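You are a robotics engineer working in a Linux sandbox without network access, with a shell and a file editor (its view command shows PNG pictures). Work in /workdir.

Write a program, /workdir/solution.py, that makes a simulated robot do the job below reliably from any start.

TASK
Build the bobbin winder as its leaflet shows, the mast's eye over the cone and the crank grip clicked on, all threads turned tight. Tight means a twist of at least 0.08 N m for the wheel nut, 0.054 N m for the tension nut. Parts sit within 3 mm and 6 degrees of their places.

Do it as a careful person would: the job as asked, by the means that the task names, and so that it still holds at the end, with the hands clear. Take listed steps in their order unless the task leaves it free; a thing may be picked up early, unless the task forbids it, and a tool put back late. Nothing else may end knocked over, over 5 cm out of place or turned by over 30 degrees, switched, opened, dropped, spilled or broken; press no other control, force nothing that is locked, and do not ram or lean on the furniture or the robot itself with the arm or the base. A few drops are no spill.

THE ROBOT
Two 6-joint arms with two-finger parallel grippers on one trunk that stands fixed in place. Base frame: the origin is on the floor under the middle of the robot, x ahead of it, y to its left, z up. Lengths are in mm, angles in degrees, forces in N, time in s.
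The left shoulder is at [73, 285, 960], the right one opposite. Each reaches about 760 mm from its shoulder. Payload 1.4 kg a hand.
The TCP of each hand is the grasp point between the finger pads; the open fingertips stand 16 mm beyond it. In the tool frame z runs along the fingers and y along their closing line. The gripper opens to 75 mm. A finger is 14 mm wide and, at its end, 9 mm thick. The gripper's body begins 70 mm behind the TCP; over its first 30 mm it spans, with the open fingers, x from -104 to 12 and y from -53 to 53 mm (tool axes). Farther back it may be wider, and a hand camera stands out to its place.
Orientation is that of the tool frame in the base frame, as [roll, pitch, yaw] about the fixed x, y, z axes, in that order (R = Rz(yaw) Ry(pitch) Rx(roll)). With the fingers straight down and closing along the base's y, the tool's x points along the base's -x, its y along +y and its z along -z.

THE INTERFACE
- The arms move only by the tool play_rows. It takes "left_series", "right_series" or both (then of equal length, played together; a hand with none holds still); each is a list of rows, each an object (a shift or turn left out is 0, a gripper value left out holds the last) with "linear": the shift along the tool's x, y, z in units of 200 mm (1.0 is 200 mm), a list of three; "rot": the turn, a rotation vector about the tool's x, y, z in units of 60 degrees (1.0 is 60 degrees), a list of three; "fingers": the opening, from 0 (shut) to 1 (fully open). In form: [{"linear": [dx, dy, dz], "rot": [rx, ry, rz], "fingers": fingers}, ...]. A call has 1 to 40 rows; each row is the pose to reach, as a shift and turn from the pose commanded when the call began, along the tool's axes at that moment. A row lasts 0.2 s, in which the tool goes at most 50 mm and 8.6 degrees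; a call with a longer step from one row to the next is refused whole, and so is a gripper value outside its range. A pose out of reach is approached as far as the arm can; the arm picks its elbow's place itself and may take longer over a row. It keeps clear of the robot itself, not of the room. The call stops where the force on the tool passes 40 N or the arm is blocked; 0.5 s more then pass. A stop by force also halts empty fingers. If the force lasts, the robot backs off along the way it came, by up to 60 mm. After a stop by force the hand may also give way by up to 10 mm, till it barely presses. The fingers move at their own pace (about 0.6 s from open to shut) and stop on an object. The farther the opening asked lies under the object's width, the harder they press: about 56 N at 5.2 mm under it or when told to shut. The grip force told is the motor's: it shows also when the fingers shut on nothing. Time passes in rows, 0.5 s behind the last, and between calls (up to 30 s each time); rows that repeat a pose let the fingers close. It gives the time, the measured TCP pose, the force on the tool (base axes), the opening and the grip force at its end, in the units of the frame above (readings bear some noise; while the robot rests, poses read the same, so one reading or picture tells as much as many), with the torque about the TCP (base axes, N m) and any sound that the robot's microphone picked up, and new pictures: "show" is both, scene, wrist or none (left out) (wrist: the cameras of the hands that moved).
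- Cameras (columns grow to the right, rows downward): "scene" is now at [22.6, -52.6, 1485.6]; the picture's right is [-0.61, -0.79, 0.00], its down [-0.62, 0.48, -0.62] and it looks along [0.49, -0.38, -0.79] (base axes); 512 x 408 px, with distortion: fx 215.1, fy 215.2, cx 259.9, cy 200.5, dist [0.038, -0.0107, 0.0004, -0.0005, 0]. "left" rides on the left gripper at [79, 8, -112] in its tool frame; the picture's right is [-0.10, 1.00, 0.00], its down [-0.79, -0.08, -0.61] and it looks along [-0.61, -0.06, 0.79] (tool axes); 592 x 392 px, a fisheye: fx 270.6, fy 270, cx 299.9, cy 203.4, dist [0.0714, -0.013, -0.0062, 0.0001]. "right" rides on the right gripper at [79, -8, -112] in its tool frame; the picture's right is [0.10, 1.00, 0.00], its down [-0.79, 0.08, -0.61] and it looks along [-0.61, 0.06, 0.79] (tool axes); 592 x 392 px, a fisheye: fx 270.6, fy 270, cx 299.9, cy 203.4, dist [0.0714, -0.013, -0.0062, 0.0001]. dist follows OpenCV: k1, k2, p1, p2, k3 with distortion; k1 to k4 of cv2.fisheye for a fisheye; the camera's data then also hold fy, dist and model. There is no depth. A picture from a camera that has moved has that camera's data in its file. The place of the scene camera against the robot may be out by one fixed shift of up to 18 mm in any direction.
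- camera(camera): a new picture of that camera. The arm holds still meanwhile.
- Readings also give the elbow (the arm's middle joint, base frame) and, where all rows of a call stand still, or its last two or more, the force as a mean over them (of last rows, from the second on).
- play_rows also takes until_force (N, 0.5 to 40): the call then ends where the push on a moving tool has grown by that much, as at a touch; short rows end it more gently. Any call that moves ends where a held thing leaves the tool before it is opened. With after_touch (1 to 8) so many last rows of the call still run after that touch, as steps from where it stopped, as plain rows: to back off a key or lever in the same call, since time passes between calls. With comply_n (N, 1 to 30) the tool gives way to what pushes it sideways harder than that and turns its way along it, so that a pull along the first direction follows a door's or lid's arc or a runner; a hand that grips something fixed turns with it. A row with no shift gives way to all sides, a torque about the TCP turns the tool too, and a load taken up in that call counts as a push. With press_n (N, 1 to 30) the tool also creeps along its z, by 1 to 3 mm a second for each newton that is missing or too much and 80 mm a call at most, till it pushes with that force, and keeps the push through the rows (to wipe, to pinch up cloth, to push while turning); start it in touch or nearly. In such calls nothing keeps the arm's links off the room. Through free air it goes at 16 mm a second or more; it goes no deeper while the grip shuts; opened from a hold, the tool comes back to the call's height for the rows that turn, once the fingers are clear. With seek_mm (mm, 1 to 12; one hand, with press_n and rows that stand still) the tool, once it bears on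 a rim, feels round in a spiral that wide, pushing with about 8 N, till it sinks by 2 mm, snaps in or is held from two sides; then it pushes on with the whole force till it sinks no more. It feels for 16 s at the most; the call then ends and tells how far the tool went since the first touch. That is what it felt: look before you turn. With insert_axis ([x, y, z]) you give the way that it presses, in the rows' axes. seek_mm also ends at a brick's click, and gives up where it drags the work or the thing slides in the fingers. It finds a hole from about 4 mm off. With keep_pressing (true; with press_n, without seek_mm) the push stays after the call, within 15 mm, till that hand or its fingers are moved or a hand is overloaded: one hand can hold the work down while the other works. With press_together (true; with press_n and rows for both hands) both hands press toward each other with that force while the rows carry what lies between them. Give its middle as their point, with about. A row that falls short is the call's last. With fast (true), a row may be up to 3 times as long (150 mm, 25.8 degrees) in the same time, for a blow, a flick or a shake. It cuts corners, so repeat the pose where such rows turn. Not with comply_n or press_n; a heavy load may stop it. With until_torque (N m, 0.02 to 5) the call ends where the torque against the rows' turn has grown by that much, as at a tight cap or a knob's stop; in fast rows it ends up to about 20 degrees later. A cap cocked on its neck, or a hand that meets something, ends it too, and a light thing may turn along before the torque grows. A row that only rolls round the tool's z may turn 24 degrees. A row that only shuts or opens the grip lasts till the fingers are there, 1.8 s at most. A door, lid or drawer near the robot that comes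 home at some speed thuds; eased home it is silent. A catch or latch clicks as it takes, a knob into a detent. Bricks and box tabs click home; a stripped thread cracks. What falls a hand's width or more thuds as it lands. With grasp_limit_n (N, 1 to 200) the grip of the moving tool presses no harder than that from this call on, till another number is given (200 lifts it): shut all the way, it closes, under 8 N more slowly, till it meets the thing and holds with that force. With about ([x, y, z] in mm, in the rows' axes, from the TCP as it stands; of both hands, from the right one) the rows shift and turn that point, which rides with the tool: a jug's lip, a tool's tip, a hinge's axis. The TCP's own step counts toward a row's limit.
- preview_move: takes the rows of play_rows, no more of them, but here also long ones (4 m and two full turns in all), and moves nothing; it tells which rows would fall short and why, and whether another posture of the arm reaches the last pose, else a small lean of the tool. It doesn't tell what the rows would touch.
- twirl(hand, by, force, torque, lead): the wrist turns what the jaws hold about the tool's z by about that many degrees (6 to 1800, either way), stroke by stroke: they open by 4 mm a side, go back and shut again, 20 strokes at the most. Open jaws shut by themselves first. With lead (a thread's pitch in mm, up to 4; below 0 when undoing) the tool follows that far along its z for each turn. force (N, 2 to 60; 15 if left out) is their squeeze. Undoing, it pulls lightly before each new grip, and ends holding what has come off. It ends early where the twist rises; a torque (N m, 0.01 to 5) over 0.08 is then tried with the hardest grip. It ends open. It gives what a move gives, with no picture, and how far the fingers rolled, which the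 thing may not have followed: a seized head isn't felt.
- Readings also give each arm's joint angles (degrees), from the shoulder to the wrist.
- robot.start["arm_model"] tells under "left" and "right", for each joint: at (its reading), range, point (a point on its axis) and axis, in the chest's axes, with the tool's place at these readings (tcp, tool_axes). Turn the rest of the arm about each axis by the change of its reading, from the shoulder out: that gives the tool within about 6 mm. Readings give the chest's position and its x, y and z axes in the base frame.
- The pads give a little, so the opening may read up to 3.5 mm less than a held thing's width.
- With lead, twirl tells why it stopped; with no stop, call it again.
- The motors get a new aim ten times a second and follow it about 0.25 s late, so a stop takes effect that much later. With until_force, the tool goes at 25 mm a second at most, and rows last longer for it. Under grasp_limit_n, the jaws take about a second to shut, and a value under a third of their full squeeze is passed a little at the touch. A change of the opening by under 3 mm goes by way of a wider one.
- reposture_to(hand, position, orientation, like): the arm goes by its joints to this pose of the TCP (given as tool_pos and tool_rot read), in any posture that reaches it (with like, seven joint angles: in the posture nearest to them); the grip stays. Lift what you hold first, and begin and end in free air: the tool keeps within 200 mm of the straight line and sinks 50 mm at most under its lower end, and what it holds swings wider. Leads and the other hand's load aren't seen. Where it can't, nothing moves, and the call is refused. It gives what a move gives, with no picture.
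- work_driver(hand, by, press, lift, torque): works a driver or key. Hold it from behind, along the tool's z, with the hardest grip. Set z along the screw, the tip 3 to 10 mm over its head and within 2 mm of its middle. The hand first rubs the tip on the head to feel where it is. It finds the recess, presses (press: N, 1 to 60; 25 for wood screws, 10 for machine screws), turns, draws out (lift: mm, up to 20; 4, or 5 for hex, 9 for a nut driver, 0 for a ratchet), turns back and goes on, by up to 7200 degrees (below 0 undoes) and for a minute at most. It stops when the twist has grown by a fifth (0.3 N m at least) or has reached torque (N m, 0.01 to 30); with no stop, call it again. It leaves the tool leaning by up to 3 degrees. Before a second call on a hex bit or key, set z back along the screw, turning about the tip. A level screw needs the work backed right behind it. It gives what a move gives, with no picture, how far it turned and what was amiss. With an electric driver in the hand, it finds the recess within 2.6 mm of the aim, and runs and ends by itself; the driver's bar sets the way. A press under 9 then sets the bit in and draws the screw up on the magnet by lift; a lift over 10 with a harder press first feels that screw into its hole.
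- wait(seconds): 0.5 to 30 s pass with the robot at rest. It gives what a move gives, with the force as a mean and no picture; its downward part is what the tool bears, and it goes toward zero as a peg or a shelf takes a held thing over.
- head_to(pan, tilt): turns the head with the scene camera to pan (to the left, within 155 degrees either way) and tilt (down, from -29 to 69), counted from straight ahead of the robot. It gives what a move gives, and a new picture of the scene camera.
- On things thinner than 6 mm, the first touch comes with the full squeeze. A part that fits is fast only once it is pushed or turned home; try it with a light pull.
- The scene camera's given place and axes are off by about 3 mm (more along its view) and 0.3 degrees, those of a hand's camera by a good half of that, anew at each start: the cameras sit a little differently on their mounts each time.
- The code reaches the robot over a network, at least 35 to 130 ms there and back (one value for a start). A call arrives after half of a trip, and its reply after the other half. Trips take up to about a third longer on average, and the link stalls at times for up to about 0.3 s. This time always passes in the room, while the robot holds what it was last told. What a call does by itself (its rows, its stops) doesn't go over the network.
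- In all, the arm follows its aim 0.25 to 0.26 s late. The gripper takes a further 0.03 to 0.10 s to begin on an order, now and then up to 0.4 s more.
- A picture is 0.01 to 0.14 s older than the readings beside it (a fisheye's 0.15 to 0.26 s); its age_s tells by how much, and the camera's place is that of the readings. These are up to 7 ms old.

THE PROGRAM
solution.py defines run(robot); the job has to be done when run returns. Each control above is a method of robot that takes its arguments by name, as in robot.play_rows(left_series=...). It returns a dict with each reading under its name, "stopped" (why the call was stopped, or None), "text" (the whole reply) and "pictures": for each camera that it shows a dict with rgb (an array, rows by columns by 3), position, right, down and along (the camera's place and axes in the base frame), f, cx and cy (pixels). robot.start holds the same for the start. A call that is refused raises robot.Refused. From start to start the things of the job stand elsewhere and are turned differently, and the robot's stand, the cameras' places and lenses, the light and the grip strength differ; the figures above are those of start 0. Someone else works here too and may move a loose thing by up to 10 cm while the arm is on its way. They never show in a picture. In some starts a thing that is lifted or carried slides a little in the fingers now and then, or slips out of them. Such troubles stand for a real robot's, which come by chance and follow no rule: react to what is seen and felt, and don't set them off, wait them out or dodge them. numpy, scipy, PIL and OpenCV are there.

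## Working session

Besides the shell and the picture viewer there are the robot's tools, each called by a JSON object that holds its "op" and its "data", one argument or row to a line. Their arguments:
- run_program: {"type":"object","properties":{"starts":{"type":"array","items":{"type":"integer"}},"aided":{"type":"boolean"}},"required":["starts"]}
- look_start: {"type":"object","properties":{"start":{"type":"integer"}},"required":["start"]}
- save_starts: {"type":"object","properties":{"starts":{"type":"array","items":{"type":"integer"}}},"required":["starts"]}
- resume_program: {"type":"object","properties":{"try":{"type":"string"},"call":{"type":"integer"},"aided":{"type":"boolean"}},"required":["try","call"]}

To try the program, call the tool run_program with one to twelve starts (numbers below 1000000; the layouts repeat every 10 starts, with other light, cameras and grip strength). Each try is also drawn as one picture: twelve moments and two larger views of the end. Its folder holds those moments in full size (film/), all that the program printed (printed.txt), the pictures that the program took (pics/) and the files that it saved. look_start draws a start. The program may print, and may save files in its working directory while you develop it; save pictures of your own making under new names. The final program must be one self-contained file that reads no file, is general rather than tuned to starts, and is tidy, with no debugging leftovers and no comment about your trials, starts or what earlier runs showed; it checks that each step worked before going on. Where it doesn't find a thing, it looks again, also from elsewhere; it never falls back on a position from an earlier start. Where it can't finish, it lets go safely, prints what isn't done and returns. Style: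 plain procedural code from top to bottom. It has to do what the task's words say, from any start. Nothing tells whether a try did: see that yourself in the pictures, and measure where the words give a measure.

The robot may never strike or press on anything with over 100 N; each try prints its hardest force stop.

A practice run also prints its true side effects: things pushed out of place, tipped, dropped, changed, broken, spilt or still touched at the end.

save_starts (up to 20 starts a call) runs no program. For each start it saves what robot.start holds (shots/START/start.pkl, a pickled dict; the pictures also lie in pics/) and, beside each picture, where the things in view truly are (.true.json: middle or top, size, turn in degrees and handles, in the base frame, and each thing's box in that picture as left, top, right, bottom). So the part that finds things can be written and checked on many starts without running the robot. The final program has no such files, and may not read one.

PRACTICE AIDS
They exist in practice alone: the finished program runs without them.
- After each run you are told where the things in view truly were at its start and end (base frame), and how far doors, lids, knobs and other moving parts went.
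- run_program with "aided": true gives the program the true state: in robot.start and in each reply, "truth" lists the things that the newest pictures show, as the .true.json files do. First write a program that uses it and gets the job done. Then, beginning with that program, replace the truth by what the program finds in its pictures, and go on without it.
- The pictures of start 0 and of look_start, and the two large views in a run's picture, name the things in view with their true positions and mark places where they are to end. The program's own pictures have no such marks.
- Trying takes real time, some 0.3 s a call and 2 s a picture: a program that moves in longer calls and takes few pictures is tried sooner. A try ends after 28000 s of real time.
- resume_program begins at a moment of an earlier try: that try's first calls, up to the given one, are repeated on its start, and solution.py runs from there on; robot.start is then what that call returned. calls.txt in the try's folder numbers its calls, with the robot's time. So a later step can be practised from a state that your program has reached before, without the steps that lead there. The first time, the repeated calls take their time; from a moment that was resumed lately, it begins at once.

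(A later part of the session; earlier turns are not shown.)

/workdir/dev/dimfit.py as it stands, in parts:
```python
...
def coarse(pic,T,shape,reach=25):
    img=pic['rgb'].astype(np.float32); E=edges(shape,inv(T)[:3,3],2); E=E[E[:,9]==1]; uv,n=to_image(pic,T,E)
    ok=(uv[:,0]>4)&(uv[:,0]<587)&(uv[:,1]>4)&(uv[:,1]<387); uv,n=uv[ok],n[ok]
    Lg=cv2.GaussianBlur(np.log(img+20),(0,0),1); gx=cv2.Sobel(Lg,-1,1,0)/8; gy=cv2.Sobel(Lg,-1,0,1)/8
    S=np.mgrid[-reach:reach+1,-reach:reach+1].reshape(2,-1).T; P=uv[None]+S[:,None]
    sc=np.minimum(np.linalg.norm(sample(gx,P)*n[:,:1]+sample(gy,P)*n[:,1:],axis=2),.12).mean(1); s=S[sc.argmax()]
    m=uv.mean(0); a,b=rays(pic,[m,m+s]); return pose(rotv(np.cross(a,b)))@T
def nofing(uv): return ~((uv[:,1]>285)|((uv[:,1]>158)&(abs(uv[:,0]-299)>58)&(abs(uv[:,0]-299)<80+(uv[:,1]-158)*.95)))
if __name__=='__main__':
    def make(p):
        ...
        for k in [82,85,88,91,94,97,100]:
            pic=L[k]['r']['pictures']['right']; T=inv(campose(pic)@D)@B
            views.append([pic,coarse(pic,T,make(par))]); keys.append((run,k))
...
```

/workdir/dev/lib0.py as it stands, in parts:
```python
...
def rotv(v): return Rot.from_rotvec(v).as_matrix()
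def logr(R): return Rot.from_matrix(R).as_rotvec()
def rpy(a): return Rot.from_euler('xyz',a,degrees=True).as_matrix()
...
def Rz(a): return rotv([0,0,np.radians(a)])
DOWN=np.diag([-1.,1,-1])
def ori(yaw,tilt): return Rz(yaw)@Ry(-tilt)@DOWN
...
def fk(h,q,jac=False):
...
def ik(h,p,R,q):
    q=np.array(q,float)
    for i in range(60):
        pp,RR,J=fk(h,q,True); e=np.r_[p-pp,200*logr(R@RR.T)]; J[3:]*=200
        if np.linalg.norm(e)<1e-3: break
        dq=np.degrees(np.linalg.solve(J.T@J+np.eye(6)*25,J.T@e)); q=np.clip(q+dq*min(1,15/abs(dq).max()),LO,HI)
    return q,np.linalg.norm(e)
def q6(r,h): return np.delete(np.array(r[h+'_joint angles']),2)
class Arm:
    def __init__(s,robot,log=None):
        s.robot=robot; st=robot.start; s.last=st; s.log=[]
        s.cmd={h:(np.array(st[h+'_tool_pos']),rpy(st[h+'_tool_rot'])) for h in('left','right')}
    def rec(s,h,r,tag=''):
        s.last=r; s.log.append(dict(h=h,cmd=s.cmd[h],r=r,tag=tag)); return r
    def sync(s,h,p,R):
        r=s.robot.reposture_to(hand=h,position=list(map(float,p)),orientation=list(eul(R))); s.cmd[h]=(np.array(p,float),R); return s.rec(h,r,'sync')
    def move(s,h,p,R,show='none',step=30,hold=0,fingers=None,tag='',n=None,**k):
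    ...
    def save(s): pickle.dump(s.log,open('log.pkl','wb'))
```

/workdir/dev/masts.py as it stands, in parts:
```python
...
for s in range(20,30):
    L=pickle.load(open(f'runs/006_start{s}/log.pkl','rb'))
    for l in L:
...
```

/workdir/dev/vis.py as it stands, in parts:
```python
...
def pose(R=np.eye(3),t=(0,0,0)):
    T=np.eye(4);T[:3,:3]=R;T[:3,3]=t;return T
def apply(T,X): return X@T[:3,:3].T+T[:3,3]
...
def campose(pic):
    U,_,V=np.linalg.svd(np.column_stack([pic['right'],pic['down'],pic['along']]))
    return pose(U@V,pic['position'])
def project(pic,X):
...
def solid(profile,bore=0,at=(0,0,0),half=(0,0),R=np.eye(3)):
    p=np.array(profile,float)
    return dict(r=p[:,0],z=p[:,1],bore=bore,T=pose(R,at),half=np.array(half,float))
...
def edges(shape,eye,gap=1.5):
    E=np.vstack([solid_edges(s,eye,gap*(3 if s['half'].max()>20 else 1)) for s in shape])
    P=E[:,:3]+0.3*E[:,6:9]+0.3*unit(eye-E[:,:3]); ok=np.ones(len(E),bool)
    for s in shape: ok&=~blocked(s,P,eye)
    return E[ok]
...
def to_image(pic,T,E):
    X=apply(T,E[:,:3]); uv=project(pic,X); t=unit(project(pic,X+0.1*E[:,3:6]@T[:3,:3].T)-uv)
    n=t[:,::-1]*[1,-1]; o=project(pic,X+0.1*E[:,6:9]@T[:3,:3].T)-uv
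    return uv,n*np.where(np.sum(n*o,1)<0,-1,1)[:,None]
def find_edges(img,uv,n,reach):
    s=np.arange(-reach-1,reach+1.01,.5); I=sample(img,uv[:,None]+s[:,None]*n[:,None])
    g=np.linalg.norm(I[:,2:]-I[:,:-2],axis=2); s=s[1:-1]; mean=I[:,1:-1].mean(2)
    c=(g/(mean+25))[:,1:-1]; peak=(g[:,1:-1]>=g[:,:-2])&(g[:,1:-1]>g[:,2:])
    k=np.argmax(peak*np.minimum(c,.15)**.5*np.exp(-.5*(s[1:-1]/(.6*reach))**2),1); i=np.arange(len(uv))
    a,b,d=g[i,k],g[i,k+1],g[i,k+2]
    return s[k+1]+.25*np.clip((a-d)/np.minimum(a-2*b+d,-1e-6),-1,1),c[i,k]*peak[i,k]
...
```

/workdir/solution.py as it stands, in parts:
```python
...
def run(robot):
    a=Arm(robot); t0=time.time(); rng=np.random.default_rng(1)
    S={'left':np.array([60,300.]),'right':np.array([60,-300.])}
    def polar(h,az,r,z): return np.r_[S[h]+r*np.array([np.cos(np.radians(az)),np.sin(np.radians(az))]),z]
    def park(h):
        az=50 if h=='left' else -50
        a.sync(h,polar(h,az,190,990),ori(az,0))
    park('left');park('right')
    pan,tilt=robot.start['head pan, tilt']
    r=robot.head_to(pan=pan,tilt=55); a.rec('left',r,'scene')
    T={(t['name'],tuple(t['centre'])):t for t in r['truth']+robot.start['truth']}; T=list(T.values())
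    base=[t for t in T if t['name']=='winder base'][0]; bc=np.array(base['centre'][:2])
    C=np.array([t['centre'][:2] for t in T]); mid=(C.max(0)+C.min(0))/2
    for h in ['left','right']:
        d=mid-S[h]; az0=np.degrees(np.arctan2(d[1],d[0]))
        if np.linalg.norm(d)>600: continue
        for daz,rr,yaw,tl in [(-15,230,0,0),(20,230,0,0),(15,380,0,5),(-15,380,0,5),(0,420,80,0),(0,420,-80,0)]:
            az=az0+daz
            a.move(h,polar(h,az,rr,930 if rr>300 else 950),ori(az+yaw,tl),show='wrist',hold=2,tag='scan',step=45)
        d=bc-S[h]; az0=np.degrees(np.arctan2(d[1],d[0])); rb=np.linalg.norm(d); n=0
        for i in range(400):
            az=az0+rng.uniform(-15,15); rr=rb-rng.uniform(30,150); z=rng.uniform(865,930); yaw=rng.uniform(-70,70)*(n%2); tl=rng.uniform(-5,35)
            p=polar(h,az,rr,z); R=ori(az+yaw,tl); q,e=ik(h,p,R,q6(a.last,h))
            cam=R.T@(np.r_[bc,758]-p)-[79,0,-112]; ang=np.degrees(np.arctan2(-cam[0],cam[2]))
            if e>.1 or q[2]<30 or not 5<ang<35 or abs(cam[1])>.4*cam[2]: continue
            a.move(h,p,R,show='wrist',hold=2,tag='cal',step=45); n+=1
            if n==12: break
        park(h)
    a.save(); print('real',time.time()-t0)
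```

View /workdir/out/a.png

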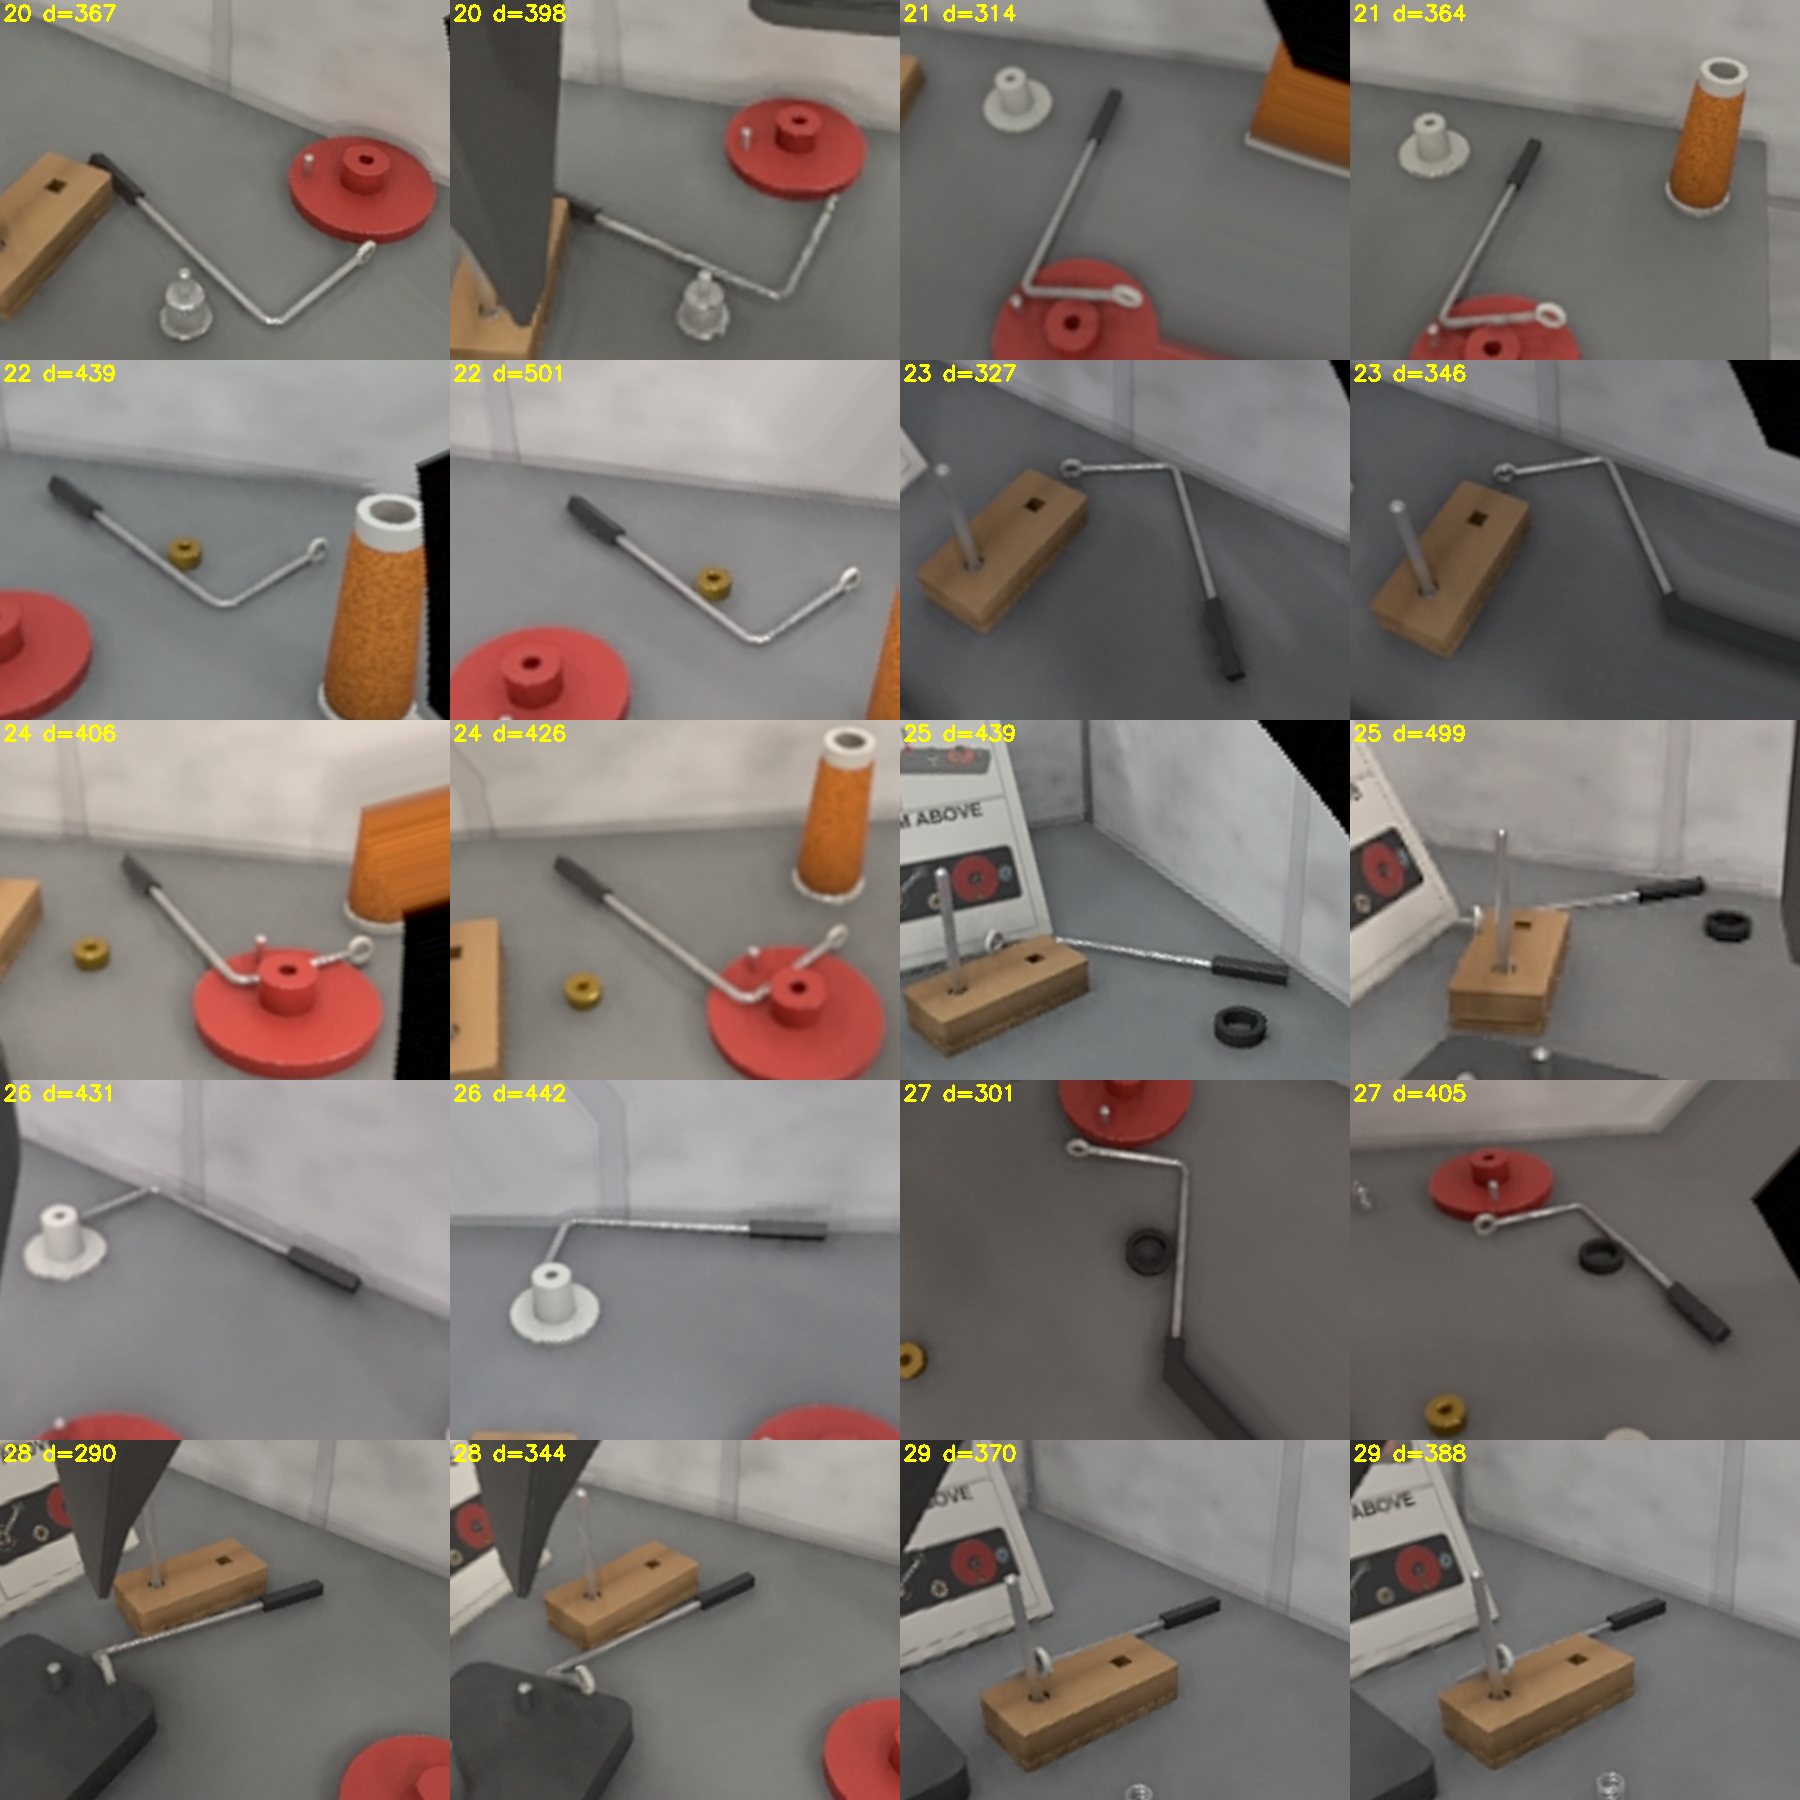

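```bash
cd /workdir; cat > dev/cal1.py <<'E'
import sys; sys.path.insert(0,'dev')
from dimfit import *
BASE=[solid([(12,0),(12,18)],half=(118,38)),solid([(4.25,17.98),(4.25,18.02)],bore=4.2,at=(-96,-4,0)),
 solid([(8,18),(8,29.5),(3,29.5),(3,61.5),(2,62.8)],at=(-25.7,-24,0)),solid([(3.8,18),(3.8,52),(2.5,54.5)],at=(51.6,-.3,0)),
 solid([(2.8,18),(2.8,32)],at=(107.8,0,0)),solid([(.1,18),(.1,27.3)],half=(8.4,8.4),at=(-40,34,0))]
def fit6(pic,T,shape,its):
    img=pic['rgb'].astype(np.float32)
    for reach in its:
        E=edges(shape,inv(T)[:3,3]); E=E[E[:,9]>=0]; uv,n=to_image(pic,T,E)
        ok=(uv[:,0]>4)&(uv[:,0]<587)&(uv[:,1]>4)&(uv[:,1]<387)&(np.hypot(uv[:,0]-300,uv[:,1]-200)<290)&nofing(uv)
        E,uv,n=E[ok],uv[ok],n[ok]
        if len(E)<50: return T,0,9,None
        d,c=find_edges(img,uv,n,reach); w=np.clip(c/.06,0,1)**2/(1+(d/(.3*reach))**2)**2*np.where(E[:,9]==1,1,.5)
        J=np.zeros((len(E),6))
        for j in range(6):
            e=np.zeros(6);e[j]=.01; J[:,j]=np.sum((project(pic,apply(T@pose(rotv(e[:3]/100),e[3:]),E[:,:3]))-uv)*n,1)/.01
        H=J.T@(J*w[:,None])+np.eye(6)*reach**2*.02; e=np.linalg.solve(H,J.T@(w*d)); T=T@pose(rotv(e[:3]/100),e[3:])
    return T,w.mean(),np.sqrt(np.sum(w*d*d)/w.sum()),H
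if __name__=='__main__':
    out={}
    for s in range(20,30):
        L=pickle.load(open(f'runs/006_start{s}/log.pkl','rb'))
        b=[t for l in L for t in l['r'].get('truth',[]) if t['name']=='winder base'][0]; B=pose(Rz(b['yaw']),b['centre'][:2]+[740])
        for i,l in enumerate(L):
            if l['tag'] in('cal','scan'):
                pic=l['r']['pictures'][l['h']]; T=inv(campose(pic))@B
                uv=project(pic,T[:3,3])
                if not(nofing(uv[None])[0] and abs(uv[0]-300)<200 and uv[1]>10): continue
                T=coarse(pic,T,BASE); T,w,rms,H=fit6(pic,T,BASE,(8,6,5,4,3,2,2))
                out.setdefault((s,l['h']),[]).append(dict(i=i,T=T,w=w,rms=rms,H=H,q=q6(l['r'],l['h']),C=campose(pic),B=B,tool=pose(rpy(l['r'][l['h']+'_tool_rot']),l['r'][l['h']+'_tool_pos']),qprev=q6(L[i-1]['r'],l['h'])))
        for h in('left','right'):
            if (s,h) in out: print(s,h,np.array([o['w'] for o in out[s,h]]))
    pickle.dump(out,open('out/cal1.pkl','wb'))
E
time python3 dev/cal1.py
cat > dev/cal2.py <<'E'
import sys; sys.path.insert(0,'dev')
from lib0 import *; from vis import *
from scipy.optimize import least_squares
D=pickle.load(open('out/cal1.pkl','rb'))
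def X6(e): return pose(rotv(np.asarray(e[:3])/100),e[3:6])
def l6(T): return np.r_[logr(T[:3,:3])*100,T[:3,3]]
for key,V in D.items():
    s,h=key; V=[v for v in V if v['w']>.42]
    if len(V)<8: continue
    for v in V:
        v['q'],_=ik(h,v['tool'][:3,3],v['tool'][:3,:3],v['q']); v['M']=inv(v['tool'])@v['C']
    def res(x,raw=False):
        r=[];rr=[]
        for v in V:
            p,R=fk(h,v['q']+x[:6]); C=pose(R,p)@v['M']@X6(x[6:12]); B=v['B']@pose(Rz(x[12]),[x[13],x[14],0])
            e=l6(inv(v['T'])@inv(C)@B); S=inv(v['H'])*2+np.diag([.15,.15,.15,.4,.4,.4])**2
            r.append(np.linalg.cholesky(inv(S)).T@e); Cm=B@inv(v['T']); rr.append(np.r_[np.degrees(logr(Cm[:3,:3]@C[:3,:3].T)),Cm[:3,3]+Cm[:3,:3]@[0,-10,135]-C[:3,3]-C[:3,:3]@[0,-10,135]])
        if raw: return np.array(rr)
        return np.r_[np.concatenate(r),x[:6]/3,x[6:9]/.3,x[9:12]/1.5,x[12:15]/.4]
    f=least_squares(res,np.zeros(15),loss='soft_l1'); x=f.x
    print(key,len(V),'dq',x[:6],'cam',x[6:12],'resid',np.sqrt((res(x,True)**2).mean(0)))
E
python3 dev/cal2.py
```

```text
20 right [0.56 0.51 0.57 0.53 0.42 0.53 0.44 0.5  0.49 0.53 0.52 0.52 0.53 0.52 0.51]
21 left [0.36 0.43 0.43 0.33 0.46 0.47 0.46 0.25 0.45 0.36 0.44 0.29 0.47 0.45 0.44 0.43]
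21 right [0.58 0.32 0.44 0.17 0.3  0.27 0.29 0.2  0.33 0.24 0.29 0.31 0.35 0.3  0.39]
22 left [0.44 0.52 0.49 0.52 0.47 0.34 0.4  0.36 0.41 0.49 0.34 0.48 0.31 0.36 0.34 0.47]
22 right [0.36 0.29 0.4  0.27 0.25 0.24 0.42 0.29 0.25 0.27 0.29 0.3  0.29]
23 left [0.44 0.47 0.46 0.48 0.48 0.42 0.44 0.51 0.46 0.44 0.33 0.47 0.51 0.45]
23 right [0.48 0.67 0.51 0.41 0.41 0.38 0.34 0.33 0.33 0.51 0.28 0.31 0.27 0.5  0.28 0.5  0.31]
24 left [0.5  0.48 0.47 0.49 0.44 0.44 0.43 0.47 0.44 0.42 0.45 0.47 0.45 0.49 0.45 0.46]
24 right [0.42 0.49 0.48 0.48]
25 left [0.5  0.5  0.28 0.52 0.52 0.5  0.37 0.31 0.36 0.34 0.47 0.38 0.33 0.44 0.32 0.39 0.39]
25 right [0.55 0.48 0.54 0.58 0.6  0.47 0.57 0.57 0.56]
26 left [0.52 0.5  0.39 0.58 0.46 0.37 0.46 0.46 0.38 0.41 0.41 0.45 0.38 0.39 0.46 0.37]
26 right [0.56 0.38 0.5 ]
27 right [0.54 0.53 0.5  0.51 0.47 0.49 0.5  0.48 0.5  0.5  0.51 0.48 0.45 0.47 0.51]
28 left [0.53 0.48 0.47 0.46 0.46 0.45 0.49 0.49 0.49 0.44 0.46 0.46 0.47 0.43 0.32 0.43 0.37]
28 right [0.56 0.47 0.49 0.44 0.49 0.5  0.52 0.55 0.49 0.43 0.54]
29 left [0.46 0.49 0.44 0.52 0.45 0.47 0.38 0.34 0.39 0.38 0.48 0.43 0.49 0.42 0.45 0.41 0.5 ]
29 right [0.53 0.49 0.52 0.51 0.51 0.51 0.55 0.51 0.54 0.52 0.51 0.52 0.52]
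(20, 'right') 15 dq [ 1.09  0.07 -0.03 -0.08  2.35 -0.59] cam [-0.54  0.14  0.06  0.72  2.04 -1.91] resid [0.22 0.19 0.21 0.9  1.45 0.62]
(21, 'left') 11 dq [-0.2  -0.64  0.7  -4.38 -2.69 -1.35] cam [-0.74  0.16  0.19 -0.84 -1.12 -0.69] resid [0.27 0.22 0.23 0.71 1.   1.36]
(22, 'left') 8 dq [ 0.61 -0.13  0.65 -0.6   1.42  2.5 ] cam [-0.14  0.45  0.32 -0.68  0.05  0.03] resid [0.27 0.36 0.12 0.88 0.92 1.24]
(23, 'left') 13 dq [-0.18  0.86 -0.03  0.93  0.54 -0.42] cam [-0.19  0.27  0.14  0.72  1.96 -1.88] resid [0.38 0.22 0.43 1.25 1.7  1.77]
(24, 'left') 15 dq [ 0.02  0.15  0.2  -0.19  0.4   0.97] cam [-1.2   0.06 -0.03  1.29 -3.13 -2.74] resid [0.4  0.41 0.16 0.8  1.02 1.69]
(25, 'right') 9 dq [ 1.18  1.11 -0.91 -4.57  1.53  2.48] cam [-0.35 -0.47 -0.62  5.96  5.68 -1.88] resid [0.45 0.49 0.72 3.38 2.4  1.86]
(26, 'left') 8 dq [-1.   -0.67  1.14 -1.53 -2.06  2.15] cam [-0.53  0.33  0.33 -1.2   0.56  0.74] resid [0.41 0.33 0.27 1.14 1.36 1.67]
(27, 'right') 15 dq [ 0.85 -0.13  0.32 -1.26  2.4   0.1 ] cam [-0.52  0.25  0.11  0.97 -2.03 -2.19] resid [0.27 0.26 0.18 0.84 1.04 1.23]
(28, 'left') 15 dq [-0.32 -0.32  0.93 -1.68 -0.66  1.35] cam [-0.74 -0.11 -0.09 -0.2  -0.7  -3.49] resid [0.51 0.44 0.32 1.43 1.76 1.74]
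(28, 'right') 11 dq [ 0.59  0.08  0.15 -0.88  0.54  0.46] cam [-0.23 -0.24 -0.34  3.54 -0.41 -4.82] resid [0.25 0.22 0.24 0.92 0.88 1.54]
(29, 'left') 12 dq [-0.72 -0.53  1.12 -1.49 -2.12 -1.59] cam [-0.36  0.24  0.09  1.5  -0.72 -0.86] resid [0.97 0.85 0.17 2.28 2.88 2.46]
(29, 'right') 13 dq [-0.02  0.21 -0.14 -1.84 -1.41 -0.52] cam [-0.54 -0.14 -0.23  3.69 -2.83 -3.53] resid [0.35 0.25 0.23 1.13 1.89 1.77]
real	1m31.214s
user	1m26.766s
sys	0m7.223s
```

```bash
cd /workdir; cat > dev/cal3.py <<'E'
import sys,os; sys.path.insert(0,'dev')
from cal1 import *
from scipy.optimize import least_squares
D=pickle.load(open('out/cal1.pkl','rb'))
def X6(e): return pose(rotv(np.asarray(e[:3])/100),e[3:6])
def l6(T): return np.r_[logr(T[:3,:3])*100,T[:3,3]]
out={}
for key,V in D.items():
    s,h=key; L=pickle.load(open(f'runs/006_start{s}/log.pkl','rb'))
    if len(V)<9: continue
    for v in V:
        v['q'],_=ik(h,v['tool'][:3,3],v['tool'][:3,:3],v['q']); v['M']=inv(v['tool'])@v['C']
    def pred(x,v):
        p,R=fk(h,v['q']+x[:6]); return inv(pose(R,p)@v['M']@X6(x[6:12]))@v['B']@pose(Rz(x[12]),[x[13],x[14],0])
    x=np.zeros(15)
    for rnd in range(2):
        thr=np.sort([v['w'] for v in V])[len(V)//2 if rnd==0 else 1]
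        def res(x):
            r=[]
            for v in V:
                if v['w']<thr: continue
                e=l6(inv(v['T'])@pred(x,v)); S=inv(v['H'])*2+np.diag([.3,.3,.3,.7,.7,.7])**2; r.append(np.linalg.cholesky(inv(S)).T@e)
            return np.r_[np.concatenate(r),x[:6]/3,x[6:9]/.3,x[9:12]/1.5,x[12:15]/.4]
        x=least_squares(res,x,loss='cauchy' if rnd else 'soft_l1',f_scale=2).x
        for v in V:
            pic=L[v['i']]['r']['pictures'][h]; T,w,rms,H=fit6(pic,coarse(pic,pred(x,v),BASE,5),BASE,(4,3,2,2))
            if w>v['w'] or rnd: v.update(T=T,w=w,rms=rms,H=H)
    print(key,x[:6],np.array([v['w'] for v in V])); out[key]=V
pickle.dump(out,open('out/cal3.pkl','wb'))
E
time python3 dev/cal3.py
cat > dev/cal4.py <<'E'
import sys; sys.path.insert(0,'dev')
from lib0 import *; from vis import *
D=pickle.load(open(sys.argv[1],'rb'))
def X6(e): return pose(rotv(np.asarray(e[:3])/100),e[3:6])
def l6(T): return np.r_[logr(T[:3,:3])*100,T[:3,3]]
def grav(h,q):
    p,R,J=fk(h,q,True); c=R@[-44,0,-130]; Jc=J[:3]+np.cross(J[3:].T,c).T; return -Jc[2]/100
def run(useg,useb,per=False):
    keys=list(D); nper=15+(6 if per else 0); N=nper*len(keys)+12+6; x=np.zeros(N)
    pr=np.r_[np.tile(np.r_[[1/3]*6,[1/.3]*3,[1/1.5]*3,[1/.4]*3,[3]*(6*per)],len(keys)),[1 if useg else 1e4]*6,[1 if useb else 1e4]*6,[1]*6]
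    def err(y,v,h):
        q=v['q']+y[:6]+v['g']*y[nper:nper+6]+v['sg']*(y[nper+6:nper+12]+(y[15:21] if per else 0)); p,R=fk(h,q)
        C=pose(R,p)@v['M']@X6(y[6:12]+y[-6:]); B=v['B']@pose(Rz(y[12]),[y[13],y[14],0]); return l6(inv(v['T'])@inv(C)@B)
    for it in range(4):
        H=np.diag(pr**2); g=-pr**2*x; rr=[]
        for k,key in enumerate(keys):
            idx=np.r_[np.arange(nper*k,nper*k+nper),np.arange(N-18,N)]; y=x[idx]
            for v in D[key]:
                if v['w']<.4: continue
                v['g']=grav(key[1],v['q']); v['sg']=np.clip((v['q']-v['qprev'])/1,-1,1)
                e=err(y,v,key[1])
                if 'J' not in v or v['J'].shape[1]!=len(y): v['J']=np.array([(err(y+d*.01,v,key[1])-e)/.01 for d in np.eye(len(y))]).T
                W=inv(inv(v['H'])*2+np.diag([.2,.2,.2,.4,.4,.4])**2); W=W/(1+(e@W@e)/20 if it else 1); J=v['J']
                H[np.ix_(idx,idx)]+=J.T@W@J; g[idx]-=J.T@W@e; rr.append(e*[.573,.573,.573,1,1,1])
        x+=np.linalg.solve(H,g)
    print('g',useg,'b',useb,'mad',np.median(abs(np.array(rr)),0)*1.48,'compl',x[-18:-12],'backl',x[-12:-6],'cam',x[-6:],len(rr))
    return x[:-18].reshape(len(keys),-1)
run(0,0);run(1,0);X=run(1,1); print(X[:,:6].std(0),X[:,:6].mean(0),X[:,6:12].std(0)); print(run(1,1,True)[:,15:])
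E
python3 dev/cal4.py out/cal3.pkl
```

```text
(20, 'right') [ 1.04 -0.05 -0.05  0.03  2.34 -0.66] [0.55 0.51 0.57 0.53 0.41 0.53 0.44 0.5  0.48 0.53 0.51 0.51 0.53 0.51 0.49]
(21, 'left') [ 0.07 -0.71  0.78 -4.65 -2.74 -1.23] [0.49 0.41 0.39 0.48 0.46 0.45 0.47 0.41 0.44 0.41 0.45 0.42 0.48 0.48 0.44 0.45]
(21, 'right') [ 0.96  0.73 -0.65 -1.48  1.59  3.61] [0.57 0.48 0.43 0.12 0.25 0.44 0.44 0.12 0.44 0.54 0.38 0.44 0.43 0.46 0.5 ]
(22, 'left') [ 0.69 -0.3   0.79 -0.67  1.57  2.47] [0.45 0.52 0.48 0.5  0.51 0.42 0.47 0.47 0.41 0.5  0.45 0.49 0.45 0.49 0.47 0.47]
(22, 'right') [ 0.34  0.75 -1.02  1.65  1.41  4.47] [0.26 0.38 0.52 0.54 0.4  0.4  0.44 0.49 0.48 0.4  0.47 0.46 0.49]
(23, 'left') [-0.26  0.75 -0.21  1.15  0.52 -0.59] [0.41 0.49 0.47 0.47 0.49 0.42 0.47 0.5  0.49 0.42 0.48 0.47 0.48 0.45]
(23, 'right') [ 0.64  0.63 -0.41 -0.56  1.14 -1.95] [0.49 0.66 0.51 0.53 0.46 0.43 0.54 0.5  0.48 0.5  0.49 0.52 0.54 0.5  0.52 0.52 0.49]
(24, 'left') [ 0.01  0.15  0.28 -0.27  0.39  0.98] [0.5  0.48 0.47 0.49 0.44 0.44 0.43 0.46 0.43 0.4  0.43 0.46 0.44 0.47 0.44 0.45]
(25, 'left') [ 0.3   0.26  0.27 -0.24  1.06  3.44] [0.51 0.5  0.46 0.55 0.47 0.49 0.47 0.44 0.47 0.43 0.44 0.48 0.47 0.48 0.47 0.49 0.42]
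(25, 'right') [ 1.25  1.16 -1.01 -3.98  1.67  1.99] [0.55 0.54 0.52 0.58 0.59 0.55 0.54 0.56 0.55]
(26, 'left') [-1.06 -0.51  1.11 -1.56 -2.05  2.08] [0.5  0.5  0.44 0.58 0.47 0.4  0.46 0.44 0.45 0.45 0.43 0.44 0.46 0.48 0.47 0.44]
(27, 'right') [ 0.77 -0.3   0.52 -1.43  2.29  0.04] [0.54 0.52 0.5  0.51 0.46 0.48 0.49 0.47 0.5  0.49 0.51 0.48 0.46 0.46 0.51]
(28, 'left') [-0.31 -0.55  1.2  -2.01 -0.6   1.27] [0.53 0.48 0.5  0.5  0.45 0.41 0.48 0.48 0.48 0.45 0.45 0.47 0.46 0.45 0.49 0.46 0.46]
(28, 'right') [ 0.73  0.02  0.24 -0.93  0.78  0.54] [0.54 0.47 0.49 0.48 0.49 0.5  0.52 0.54 0.49 0.43 0.54]
(29, 'left') [-0.49 -0.41  0.84 -1.57 -1.93 -1.64] [0.45 0.49 0.46 0.31 0.43 0.46 0.34 0.4  0.46 0.38 0.46 0.44 0.47 0.32 0.41 0.37 0.48]
(29, 'right') [ 0.12  0.46 -0.3  -2.3  -1.27 -0.53] [0.39 0.5  0.5  0.51 0.51 0.51 0.54 0.5  0.52 0.52 0.52 0.52 0.52]
g 0 b 0 mad [0.39 0.27 0.22 1.19 0.89 0.79] compl [ 0.  0. -0.  0. -0.  0.] backl [-0.  0. -0.  0. -0. -0.] cam [-0.75  0.27 -0.02  0.77 -0.69 -2.85] 223
g 1 b 0 mad [0.38 0.26 0.22 1.06 0.86 0.73] compl [ 0.    0.27 -0.26  0.45  0.43  0.  ] backl [-0. -0.  0. -0. -0. -0.] cam [-0.29  0.22 -0.08  0.77 -0.88 -1.26] 223
g 1 b 1 mad [0.36 0.24 0.16 0.68 0.61 0.71] compl [ 0.    0.25 -0.14  0.3   1.12  0.  ] backl [-0.11 -0.   -0.   -0.01 -0.05 -0.04] cam [-0.41  0.3  -0.24  0.8  -0.61 -1.2 ] 223
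[0.72 0.66 0.74 1.34 1.61 2.  ] [ 0.2  -1.69  1.48 -1.39  0.26  0.9 ] [0.29 0.2  0.24 1.79 1.97 2.04]
g 1 b 1 mad [0.34 0.23 0.16 0.62 0.55 0.64] compl [ 0.    0.23 -0.23  0.41  1.16  0.  ] backl [-0.11  0.02  0.02 -0.01 -0.04 -0.03] cam [-0.43  0.29 -0.19  0.77 -0.81 -1.08] 223
[[-0.03 -0.02 -0.01 -0.02 -0.    0.02]
 [ 0.09  0.02 -0.09  0.08  0.15  0.03]
 [-0.05  0.1   0.16  0.09 -0.02 -0.02]
 [-0.   -0.03 -0.02  0.01 -0.04 -0.01]
 [ 0.   -0.06 -0.02 -0.06 -0.07 -0.03]
 [-0.02 -0.05  0.01 -0.02 -0.12 -0.  ]
 [-0.03 -0.03 -0.01 -0.05  0.01  0.01]
 [-0.04 -0.05 -0.04 -0.01 -0.05 -0.08]
 [-0.04 -0.07 -0.06  0.01 -0.04 -0.08]
 [-0.02  0.28  0.23  0.01  0.04 -0.04]
 [-0.02 -0.06 -0.05  0.    0.03 -0.05]
 [ 0.01 -0.05 -0.07 -0.02 -0.01  0.03]
 [ 0.02 -0.01 -0.03  0.03  0.02  0.03]
 [ 0.07  0.05  0.04 -0.03 -0.01  0.03]
 [ 0.01 -0.02 -0.03 -0.01  0.02  0.02]
 [ 0.05 -0.   -0.01 -0.02  0.08  0.12]]
real	1m57.201s
user	1m51.029s
sys	0m1.209s
```

```bash
cd /workdir; cat > solution.py <<'E'
import sys; sys.path.insert(0,'/workdir/dev')
from lib0 import *
def run(robot):
    a=Arm(robot); t0=time.time()
    a.sync('left',*a.cmd['left']); a.sync('right',*a.cmd['right'])
    a.move('left',[250,200,1000],DOWN); a.move('right',[250,-300,1000],DOWN)
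    for w in [75,40,22,8,0]:
        a.move('left',[250,200,1000],DOWN,fingers=w,hold=3,show='wrist',tag='own%d'%w)
    a.move('right',[300,-90,930],ori(80,50),hold=2)
    for w,yaw in [(0,0),(75,0),(75,-90),(10,-90),(10,45),(10,90)]:
        a.move('left',[330,90,930],ori(yaw,0),fingers=w,hold=2)
        a.rec('right',robot.camera(camera='right'),'other')
    a.move('left',[330,90,930],ori(0,0),hold=2);a.move('left',[200,300,1000],DOWN)
    h='right'
    for P,R in [([420,-250,860],ori(8,0)),([480,-100,860],ori(25,30))]:
        a.move(h,P,R); 
        for i in range(8):
            p=np.array(P)+[.4*i,.4*i,0]; q,_=ik(h,p,R,q6(a.last,h)); q2,_=ik(h,p+[0,0,20],R,q)
            q1=q2+[.6,0,0,0,1.5,1.5]
            path=[q1]*3+[q2]*2+[q2+(q-q2)*k/4 for k in range(1,5)]+[q]
            p0,R0=a.cmd[h]; rows=[]
            for x in path:
                pp,RR=fk(h,x); rows.append({'linear':list(R0.T@(pp-p0)/200),'rot':list(np.degrees(logr(R0.T@RR))/60)})
            r=robot.play_rows(right_series=rows); a.cmd[h]=(pp,RR)
            qm,_=ik(h,np.array(r['right_tool_pos']),rpy(r['right_tool_rot']),q)
            print('rep',r['right_tool_pos']-p,qm-q,q-q2)
        for i in range(1,9):
            r=a.move(h,p-[0,0,1.5*i],R,n=1); print('step',r['right_tool_pos']-p)
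    # gentle sideways push on the tension post with the shut fingers
    a.move(h,[470,-210,850],ori(0,10),fingers=0,hold=2); a.move(h,[465,-205,785],ori(0,10),hold=1)
    r=a.move(h,[465,-160,785],ori(0,10),step=3,until_force=12,show='wrist'); print(r['text'])
    r=robot.play_rows(right_series=[{'linear':[0,-.03,-.1]},{'linear':[0,-.03,-.3]}])
    a.save(); print('real',time.time()-t0)
E
```

```text
(no output)
```

{"op": "run_program", "data": {
  "starts": [3]
}}

```text
start 3: the program ran to its end; ended at 104 s after 62 calls; force stops 0; side effects: none; picture: runs/007_start3/film.png
truly, at the start (base frame, mm): winder base middle [487.0, -197.0, 772.0], turned -90.0 degrees; thrust washer middle [340.0, -14.0, 755.0], turned -81.0 degrees; drive wheel middle [343.0, -314.0, 753.0], turned -98.0 degrees; winder spindle middle [208.0, -16.0, 758.0], turned 98.0 degrees; rubber tyre middle [215.0, -149.0, 744.0], turned 131.0 degrees; plastic bobbin middle [262.0, -315.0, 746.0], turned 50.0 degrees; tension disc middle [349.0, -73.0, 755.0], turned -81.0 degrees; tension disc middle [358.0, -133.0, 755.0], turned -81.0 degrees; tension spring middle [247.0, -240.0, 748.0], turned 157.0 degrees; cone rod middle [490.0, -403.0, 788.0], turned -89.0 degrees; cone seat middle [313.0, -211.0, 754.0], turned 174.0 degrees; winding cone middle [288.0, -473.0, 788.0], turned 137.0 degrees; thread mast middle [428.0, -465.0, 748.0], turned -136.0 degrees; wheel nut middle [352.0, 73.0, 745.0], turned -74.0 degrees; crank grip middle [474.0, -4.0, 757.0], turned 34.0 degrees; tension nut middle [213.0, -345.0, 745.0], turned 145.0 degrees
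truly, at the end (base frame, mm): winder base middle [487.0, -197.0, 772.0], turned -90.0 degrees; thrust washer middle [340.0, -14.0, 755.0], turned -81.0 degrees; drive wheel middle [343.0, -314.0, 753.0], turned -98.0 degrees; winder spindle middle [208.0, -16.0, 758.0], turned 98.0 degrees; rubber tyre middle [215.0, -149.0, 744.0], turned 131.0 degrees; plastic bobbin middle [262.0, -315.0, 746.0], turned 50.0 degrees; tension disc middle [349.0, -73.0, 755.0], turned -81.0 degrees; tension disc middle [358.0, -133.0, 755.0], turned -81.0 degrees; tension spring middle [247.0, -240.0, 748.0], turned 157.0 degrees; cone rod middle [490.0, -403.0, 788.0], turned -89.0 degrees; cone seat middle [313.0, -211.0, 754.0], turned 174.0 degrees; winding cone middle [288.0, -473.0, 788.0], turned 137.0 degrees; thread mast middle [428.0, -465.0, 748.0], turned -136.0 degrees; wheel nut middle [352.0, 73.0, 745.0], turned -74.0 degrees; crank grip middle [474.0, -4.0, 757.0], turned 34.0 degrees; tension nut middle [213.0, -345.0, 745.0], turned 145.0 degrees
-3.97  0.    0.  ]
rep [0.7 0.6 2.7] [ 0.17 -0.31 -0.2   0.21  0.2  -0.03] [ 0.    1.26  2.71 -3.97  0.    0.  ]
rep [1.6 0.4 3.1] [ 0.08 -0.14 -0.56  0.4   0.2   0.28] [ 0.    1.25  2.72 -3.97  0.    0.  ]
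rep [1.2 0.7 2.6] [ 0.16 -0.38 -0.1  -0.02  0.3   0.46] [ 0.    1.25  2.72 -3.97  0.    0.  ]
rep [1.2 0.6 3.6] [ 0.12 -0.54 -0.08  0.03  0.2   0.32] [ 0.    1.25  2.72 -3.97  0.    0.  ]
rep [0.9 0.3 3.1] [ 0.12 -0.2  -0.45  0.45  0.2   0.02] [ 0.    1.24  2.72 -3.97  0.    0.  ]
rep [ 1.2 -0.2  2.6] [ 0.03 -0.12 -0.47  0.38  0.2   0.03] [ 0.    1.24  2.73 -3.97  0.    0.  ]
step [1.2 0.3 0.4]
step [ 1.6 -0.4 -1.3]
step [ 1.6 -0.3 -2.7]
step [ 1.   0.  -3.7]
step [ 1.5  0.  -5.1]
step [ 2.   0.5 -6.8]
step [ 1.2  1.7 -8.6]
step [  0.8   0.1 -10.1]
rep [ 0.6 -0.5  3.9] [-0.01 -0.4  -0.27  0.47  0.25  0.08] [-0.    1.58  2.43 -4.01 -0.    0.  ]
rep [-0.5  0.5  2.5] [ 0.06 -0.4   0.08  0.12 -0.02  0.14] [-0.    1.57  2.44 -4.01 -0.    0.  ]
rep [0.5 0.9 3.8] [ 0.09 -0.43 -0.13  0.15  0.1   0.17] [ 0.    1.57  2.44 -4.01  0.    0.  ]
rep [0.7 0.7 3.4] [ 0.03 -0.3  -0.25  0.26  0.02  0.2 ] [ 0.    1.57  2.44 -4.    0.    0.  ]
rep [1.6 0.4 3. ] [ 0.09 -0.13 -0.43  0.26  0.4   0.16] [ 0.    1.56  2.44 -4.    0.    0.  ]
rep [0.9 0.8 3.8] [ 0.07 -0.29 -0.37  0.36  0.14  0.23] [ 0.    1.56  2.44 -4.    0.    0.  ]
rep [1. 1. 3.] [ 0.13 -0.12 -0.48  0.4   0.22  0.03] [ 0.    1.56  2.44 -4.    0.    0.  ]
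rep [0.6 1.3 3.9] [ 0.11 -0.38 -0.22  0.2   0.06  0.26] [ 0.    1.55  2.44 -3.99  0.    0.  ]
step [0.8 1.4 2.1]
step [0.7 0.8 0.5]
step [ 0.9  0.7 -1.4]
step [ 0.5  1.2 -2. ]
step [ 0.9  1.  -4.3]
step [ 0.9  1.6 -5.8]
step [ 1.5  0.9 -7.4]
step [ 0.8  1.2 -8.4]
clock: 103.0
left_tool_pos: [212.9, 310.2, 999.8]
left_tool_rot: [179.7, 0.1, 176.6]
left_wrist_force: [-0.6, 0.5, -0.3]
left_moment: [0.0, -0.03, 0.01]
left_grip_width: 10.8
left_finger_force: 0.0
left_joint angles: [-1.9, -16.3, 0.0, 114.0, 82.2, 90.3, -5.3]
left_elbow: [6.7, 301.2, 1211.2]
right_tool_pos: [465.6, -189.3, 787.7]
right_tool_rot: [-175.1, 9.5, -180.0]
right_wrist_force: [-0.9, -6.4, -0.1]
right_moment: [0.09, -0.01, 0.04]
right_grip_width: 0.0
right_finger_force: 44.3
right_joint angles: [16.5, 44.8, 0.0, 86.3, 41.2, 97.4, 16.4]
right_elbow: [256.6, -242.4, 1147.9]
right joints allow a turn about the tool's z of: [100.0, -140.0]
chest position: [0.1, -0.1, 960.1]
chest axes: [[1.0, 0.0, 0.0], [0.0, 1.0, 0.0001], [0.0, -0.0001, 1.0]]
head pan, tilt: [-30.7, 63.0]
real 94.01305484771729
```

```bash
cd /workdir; grep -E "^rep|^step|STOP" runs/007*/printed.txt; cat > dev/showtag.py <<'E'
import pickle,cv2,numpy as np,sys
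L=pickle.load(open(sys.argv[1]+'/log.pkl','rb')); ims=[]
for i,l in enumerate(L):
    if l['tag'].startswith(tuple(sys.argv[2:])):
        im=l['r']['pictures'][l['h']]['rgb'][::-1,::-1,::-1]; im=(255*(im/255.)**.6).astype(np.uint8)
        cv2.putText(im,f"{i} {l['tag']}",(3,14),0,0.5,(0,255,255),1); ims.append(im)
while len(ims)%3: ims.append(ims[0]*0)
cv2.imwrite('out/a.png',np.vstack([np.hstack(ims[i:i+3]) for i in range(0,len(ims),3)]))
E
python3 dev/showtag.py runs/007_start3 own other
```

```text
rep [1.  0.9 2.2] [ 0.14 -0.29 -0.12  0.02  0.1   0.24] [ 0.    1.26  2.71 -3.97  0.    0.  ]
rep [1.2 0.8 2.9] [ 0.17 -0.3  -0.28  0.18  0.2   0.17] [ 0.    1.26  2.71 -3.97  0.    0.  ]
rep [0.7 0.6 2.7] [ 0.17 -0.31 -0.2   0.21  0.2  -0.03] [ 0.    1.26  2.71 -3.97  0.    0.  ]
rep [1.6 0.4 3.1] [ 0.08 -0.14 -0.56  0.4   0.2   0.28] [ 0.    1.25  2.72 -3.97  0.    0.  ]
rep [1.2 0.7 2.6] [ 0.16 -0.38 -0.1  -0.02  0.3   0.46] [ 0.    1.25  2.72 -3.97  0.    0.  ]
rep [1.2 0.6 3.6] [ 0.12 -0.54 -0.08  0.03  0.2   0.32] [ 0.    1.25  2.72 -3.97  0.    0.  ]
rep [0.9 0.3 3.1] [ 0.12 -0.2  -0.45  0.45  0.2   0.02] [ 0.    1.24  2.72 -3.97  0.    0.  ]
rep [ 1.2 -0.2  2.6] [ 0.03 -0.12 -0.47  0.38  0.2   0.03] [ 0.    1.24  2.73 -3.97  0.    0.  ]
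step [1.2 0.3 0.4]
step [ 1.6 -0.4 -1.3]
step [ 1.6 -0.3 -2.7]
step [ 1.   0.  -3.7]
step [ 1.5  0.  -5.1]
step [ 2.   0.5 -6.8]
step [ 1.2  1.7 -8.6]
step [  0.8   0.1 -10.1]
rep [ 0.6 -0.5  3.9] [-0.01 -0.4  -0.27  0.47  0.25  0.08] [-0.    1.58  2.43 -4.01 -0.    0.  ]
rep [-0.5  0.5  2.5] [ 0.06 -0.4   0.08  0.12 -0.02  0.14] [-0.    1.57  2.44 -4.01 -0.    0.  ]
rep [0.5 0.9 3.8] [ 0.09 -0.43 -0.13  0.15  0.1   0.17] [ 0.    1.57  2.44 -4.01  0.    0.  ]
rep [0.7 0.7 3.4] [ 0.03 -0.3  -0.25  0.26  0.02  0.2 ] [ 0.    1.57  2.44 -4.    0.    0.  ]
rep [1.6 0.4 3. ] [ 0.09 -0.13 -0.43  0.26  0.4   0.16] [ 0.    1.56  2.44 -4.    0.    0.  ]
rep [0.9 0.8 3.8] [ 0.07 -0.29 -0.37  0.36  0.14  0.23] [ 0.    1.56  2.44 -4.    0.    0.  ]
rep [1. 1. 3.] [ 0.13 -0.12 -0.48  0.4   0.22  0.03] [ 0.    1.56  2.44 -4.    0.    0.  ]
rep [0.6 1.3 3.9] [ 0.11 -0.38 -0.22  0.2   0.06  0.26] [ 0.    1.55  2.44 -3.99  0.    0.  ]
step [0.8 1.4 2.1]
step [0.7 0.8 0.5]
step [ 0.9  0.7 -1.4]
step [ 0.5  1.2 -2. ]
step [ 0.9  1.  -4.3]
step [ 0.9  1.6 -5.8]
step [ 1.5  0.9 -7.4]
step [ 0.8  1.2 -8.4]
```

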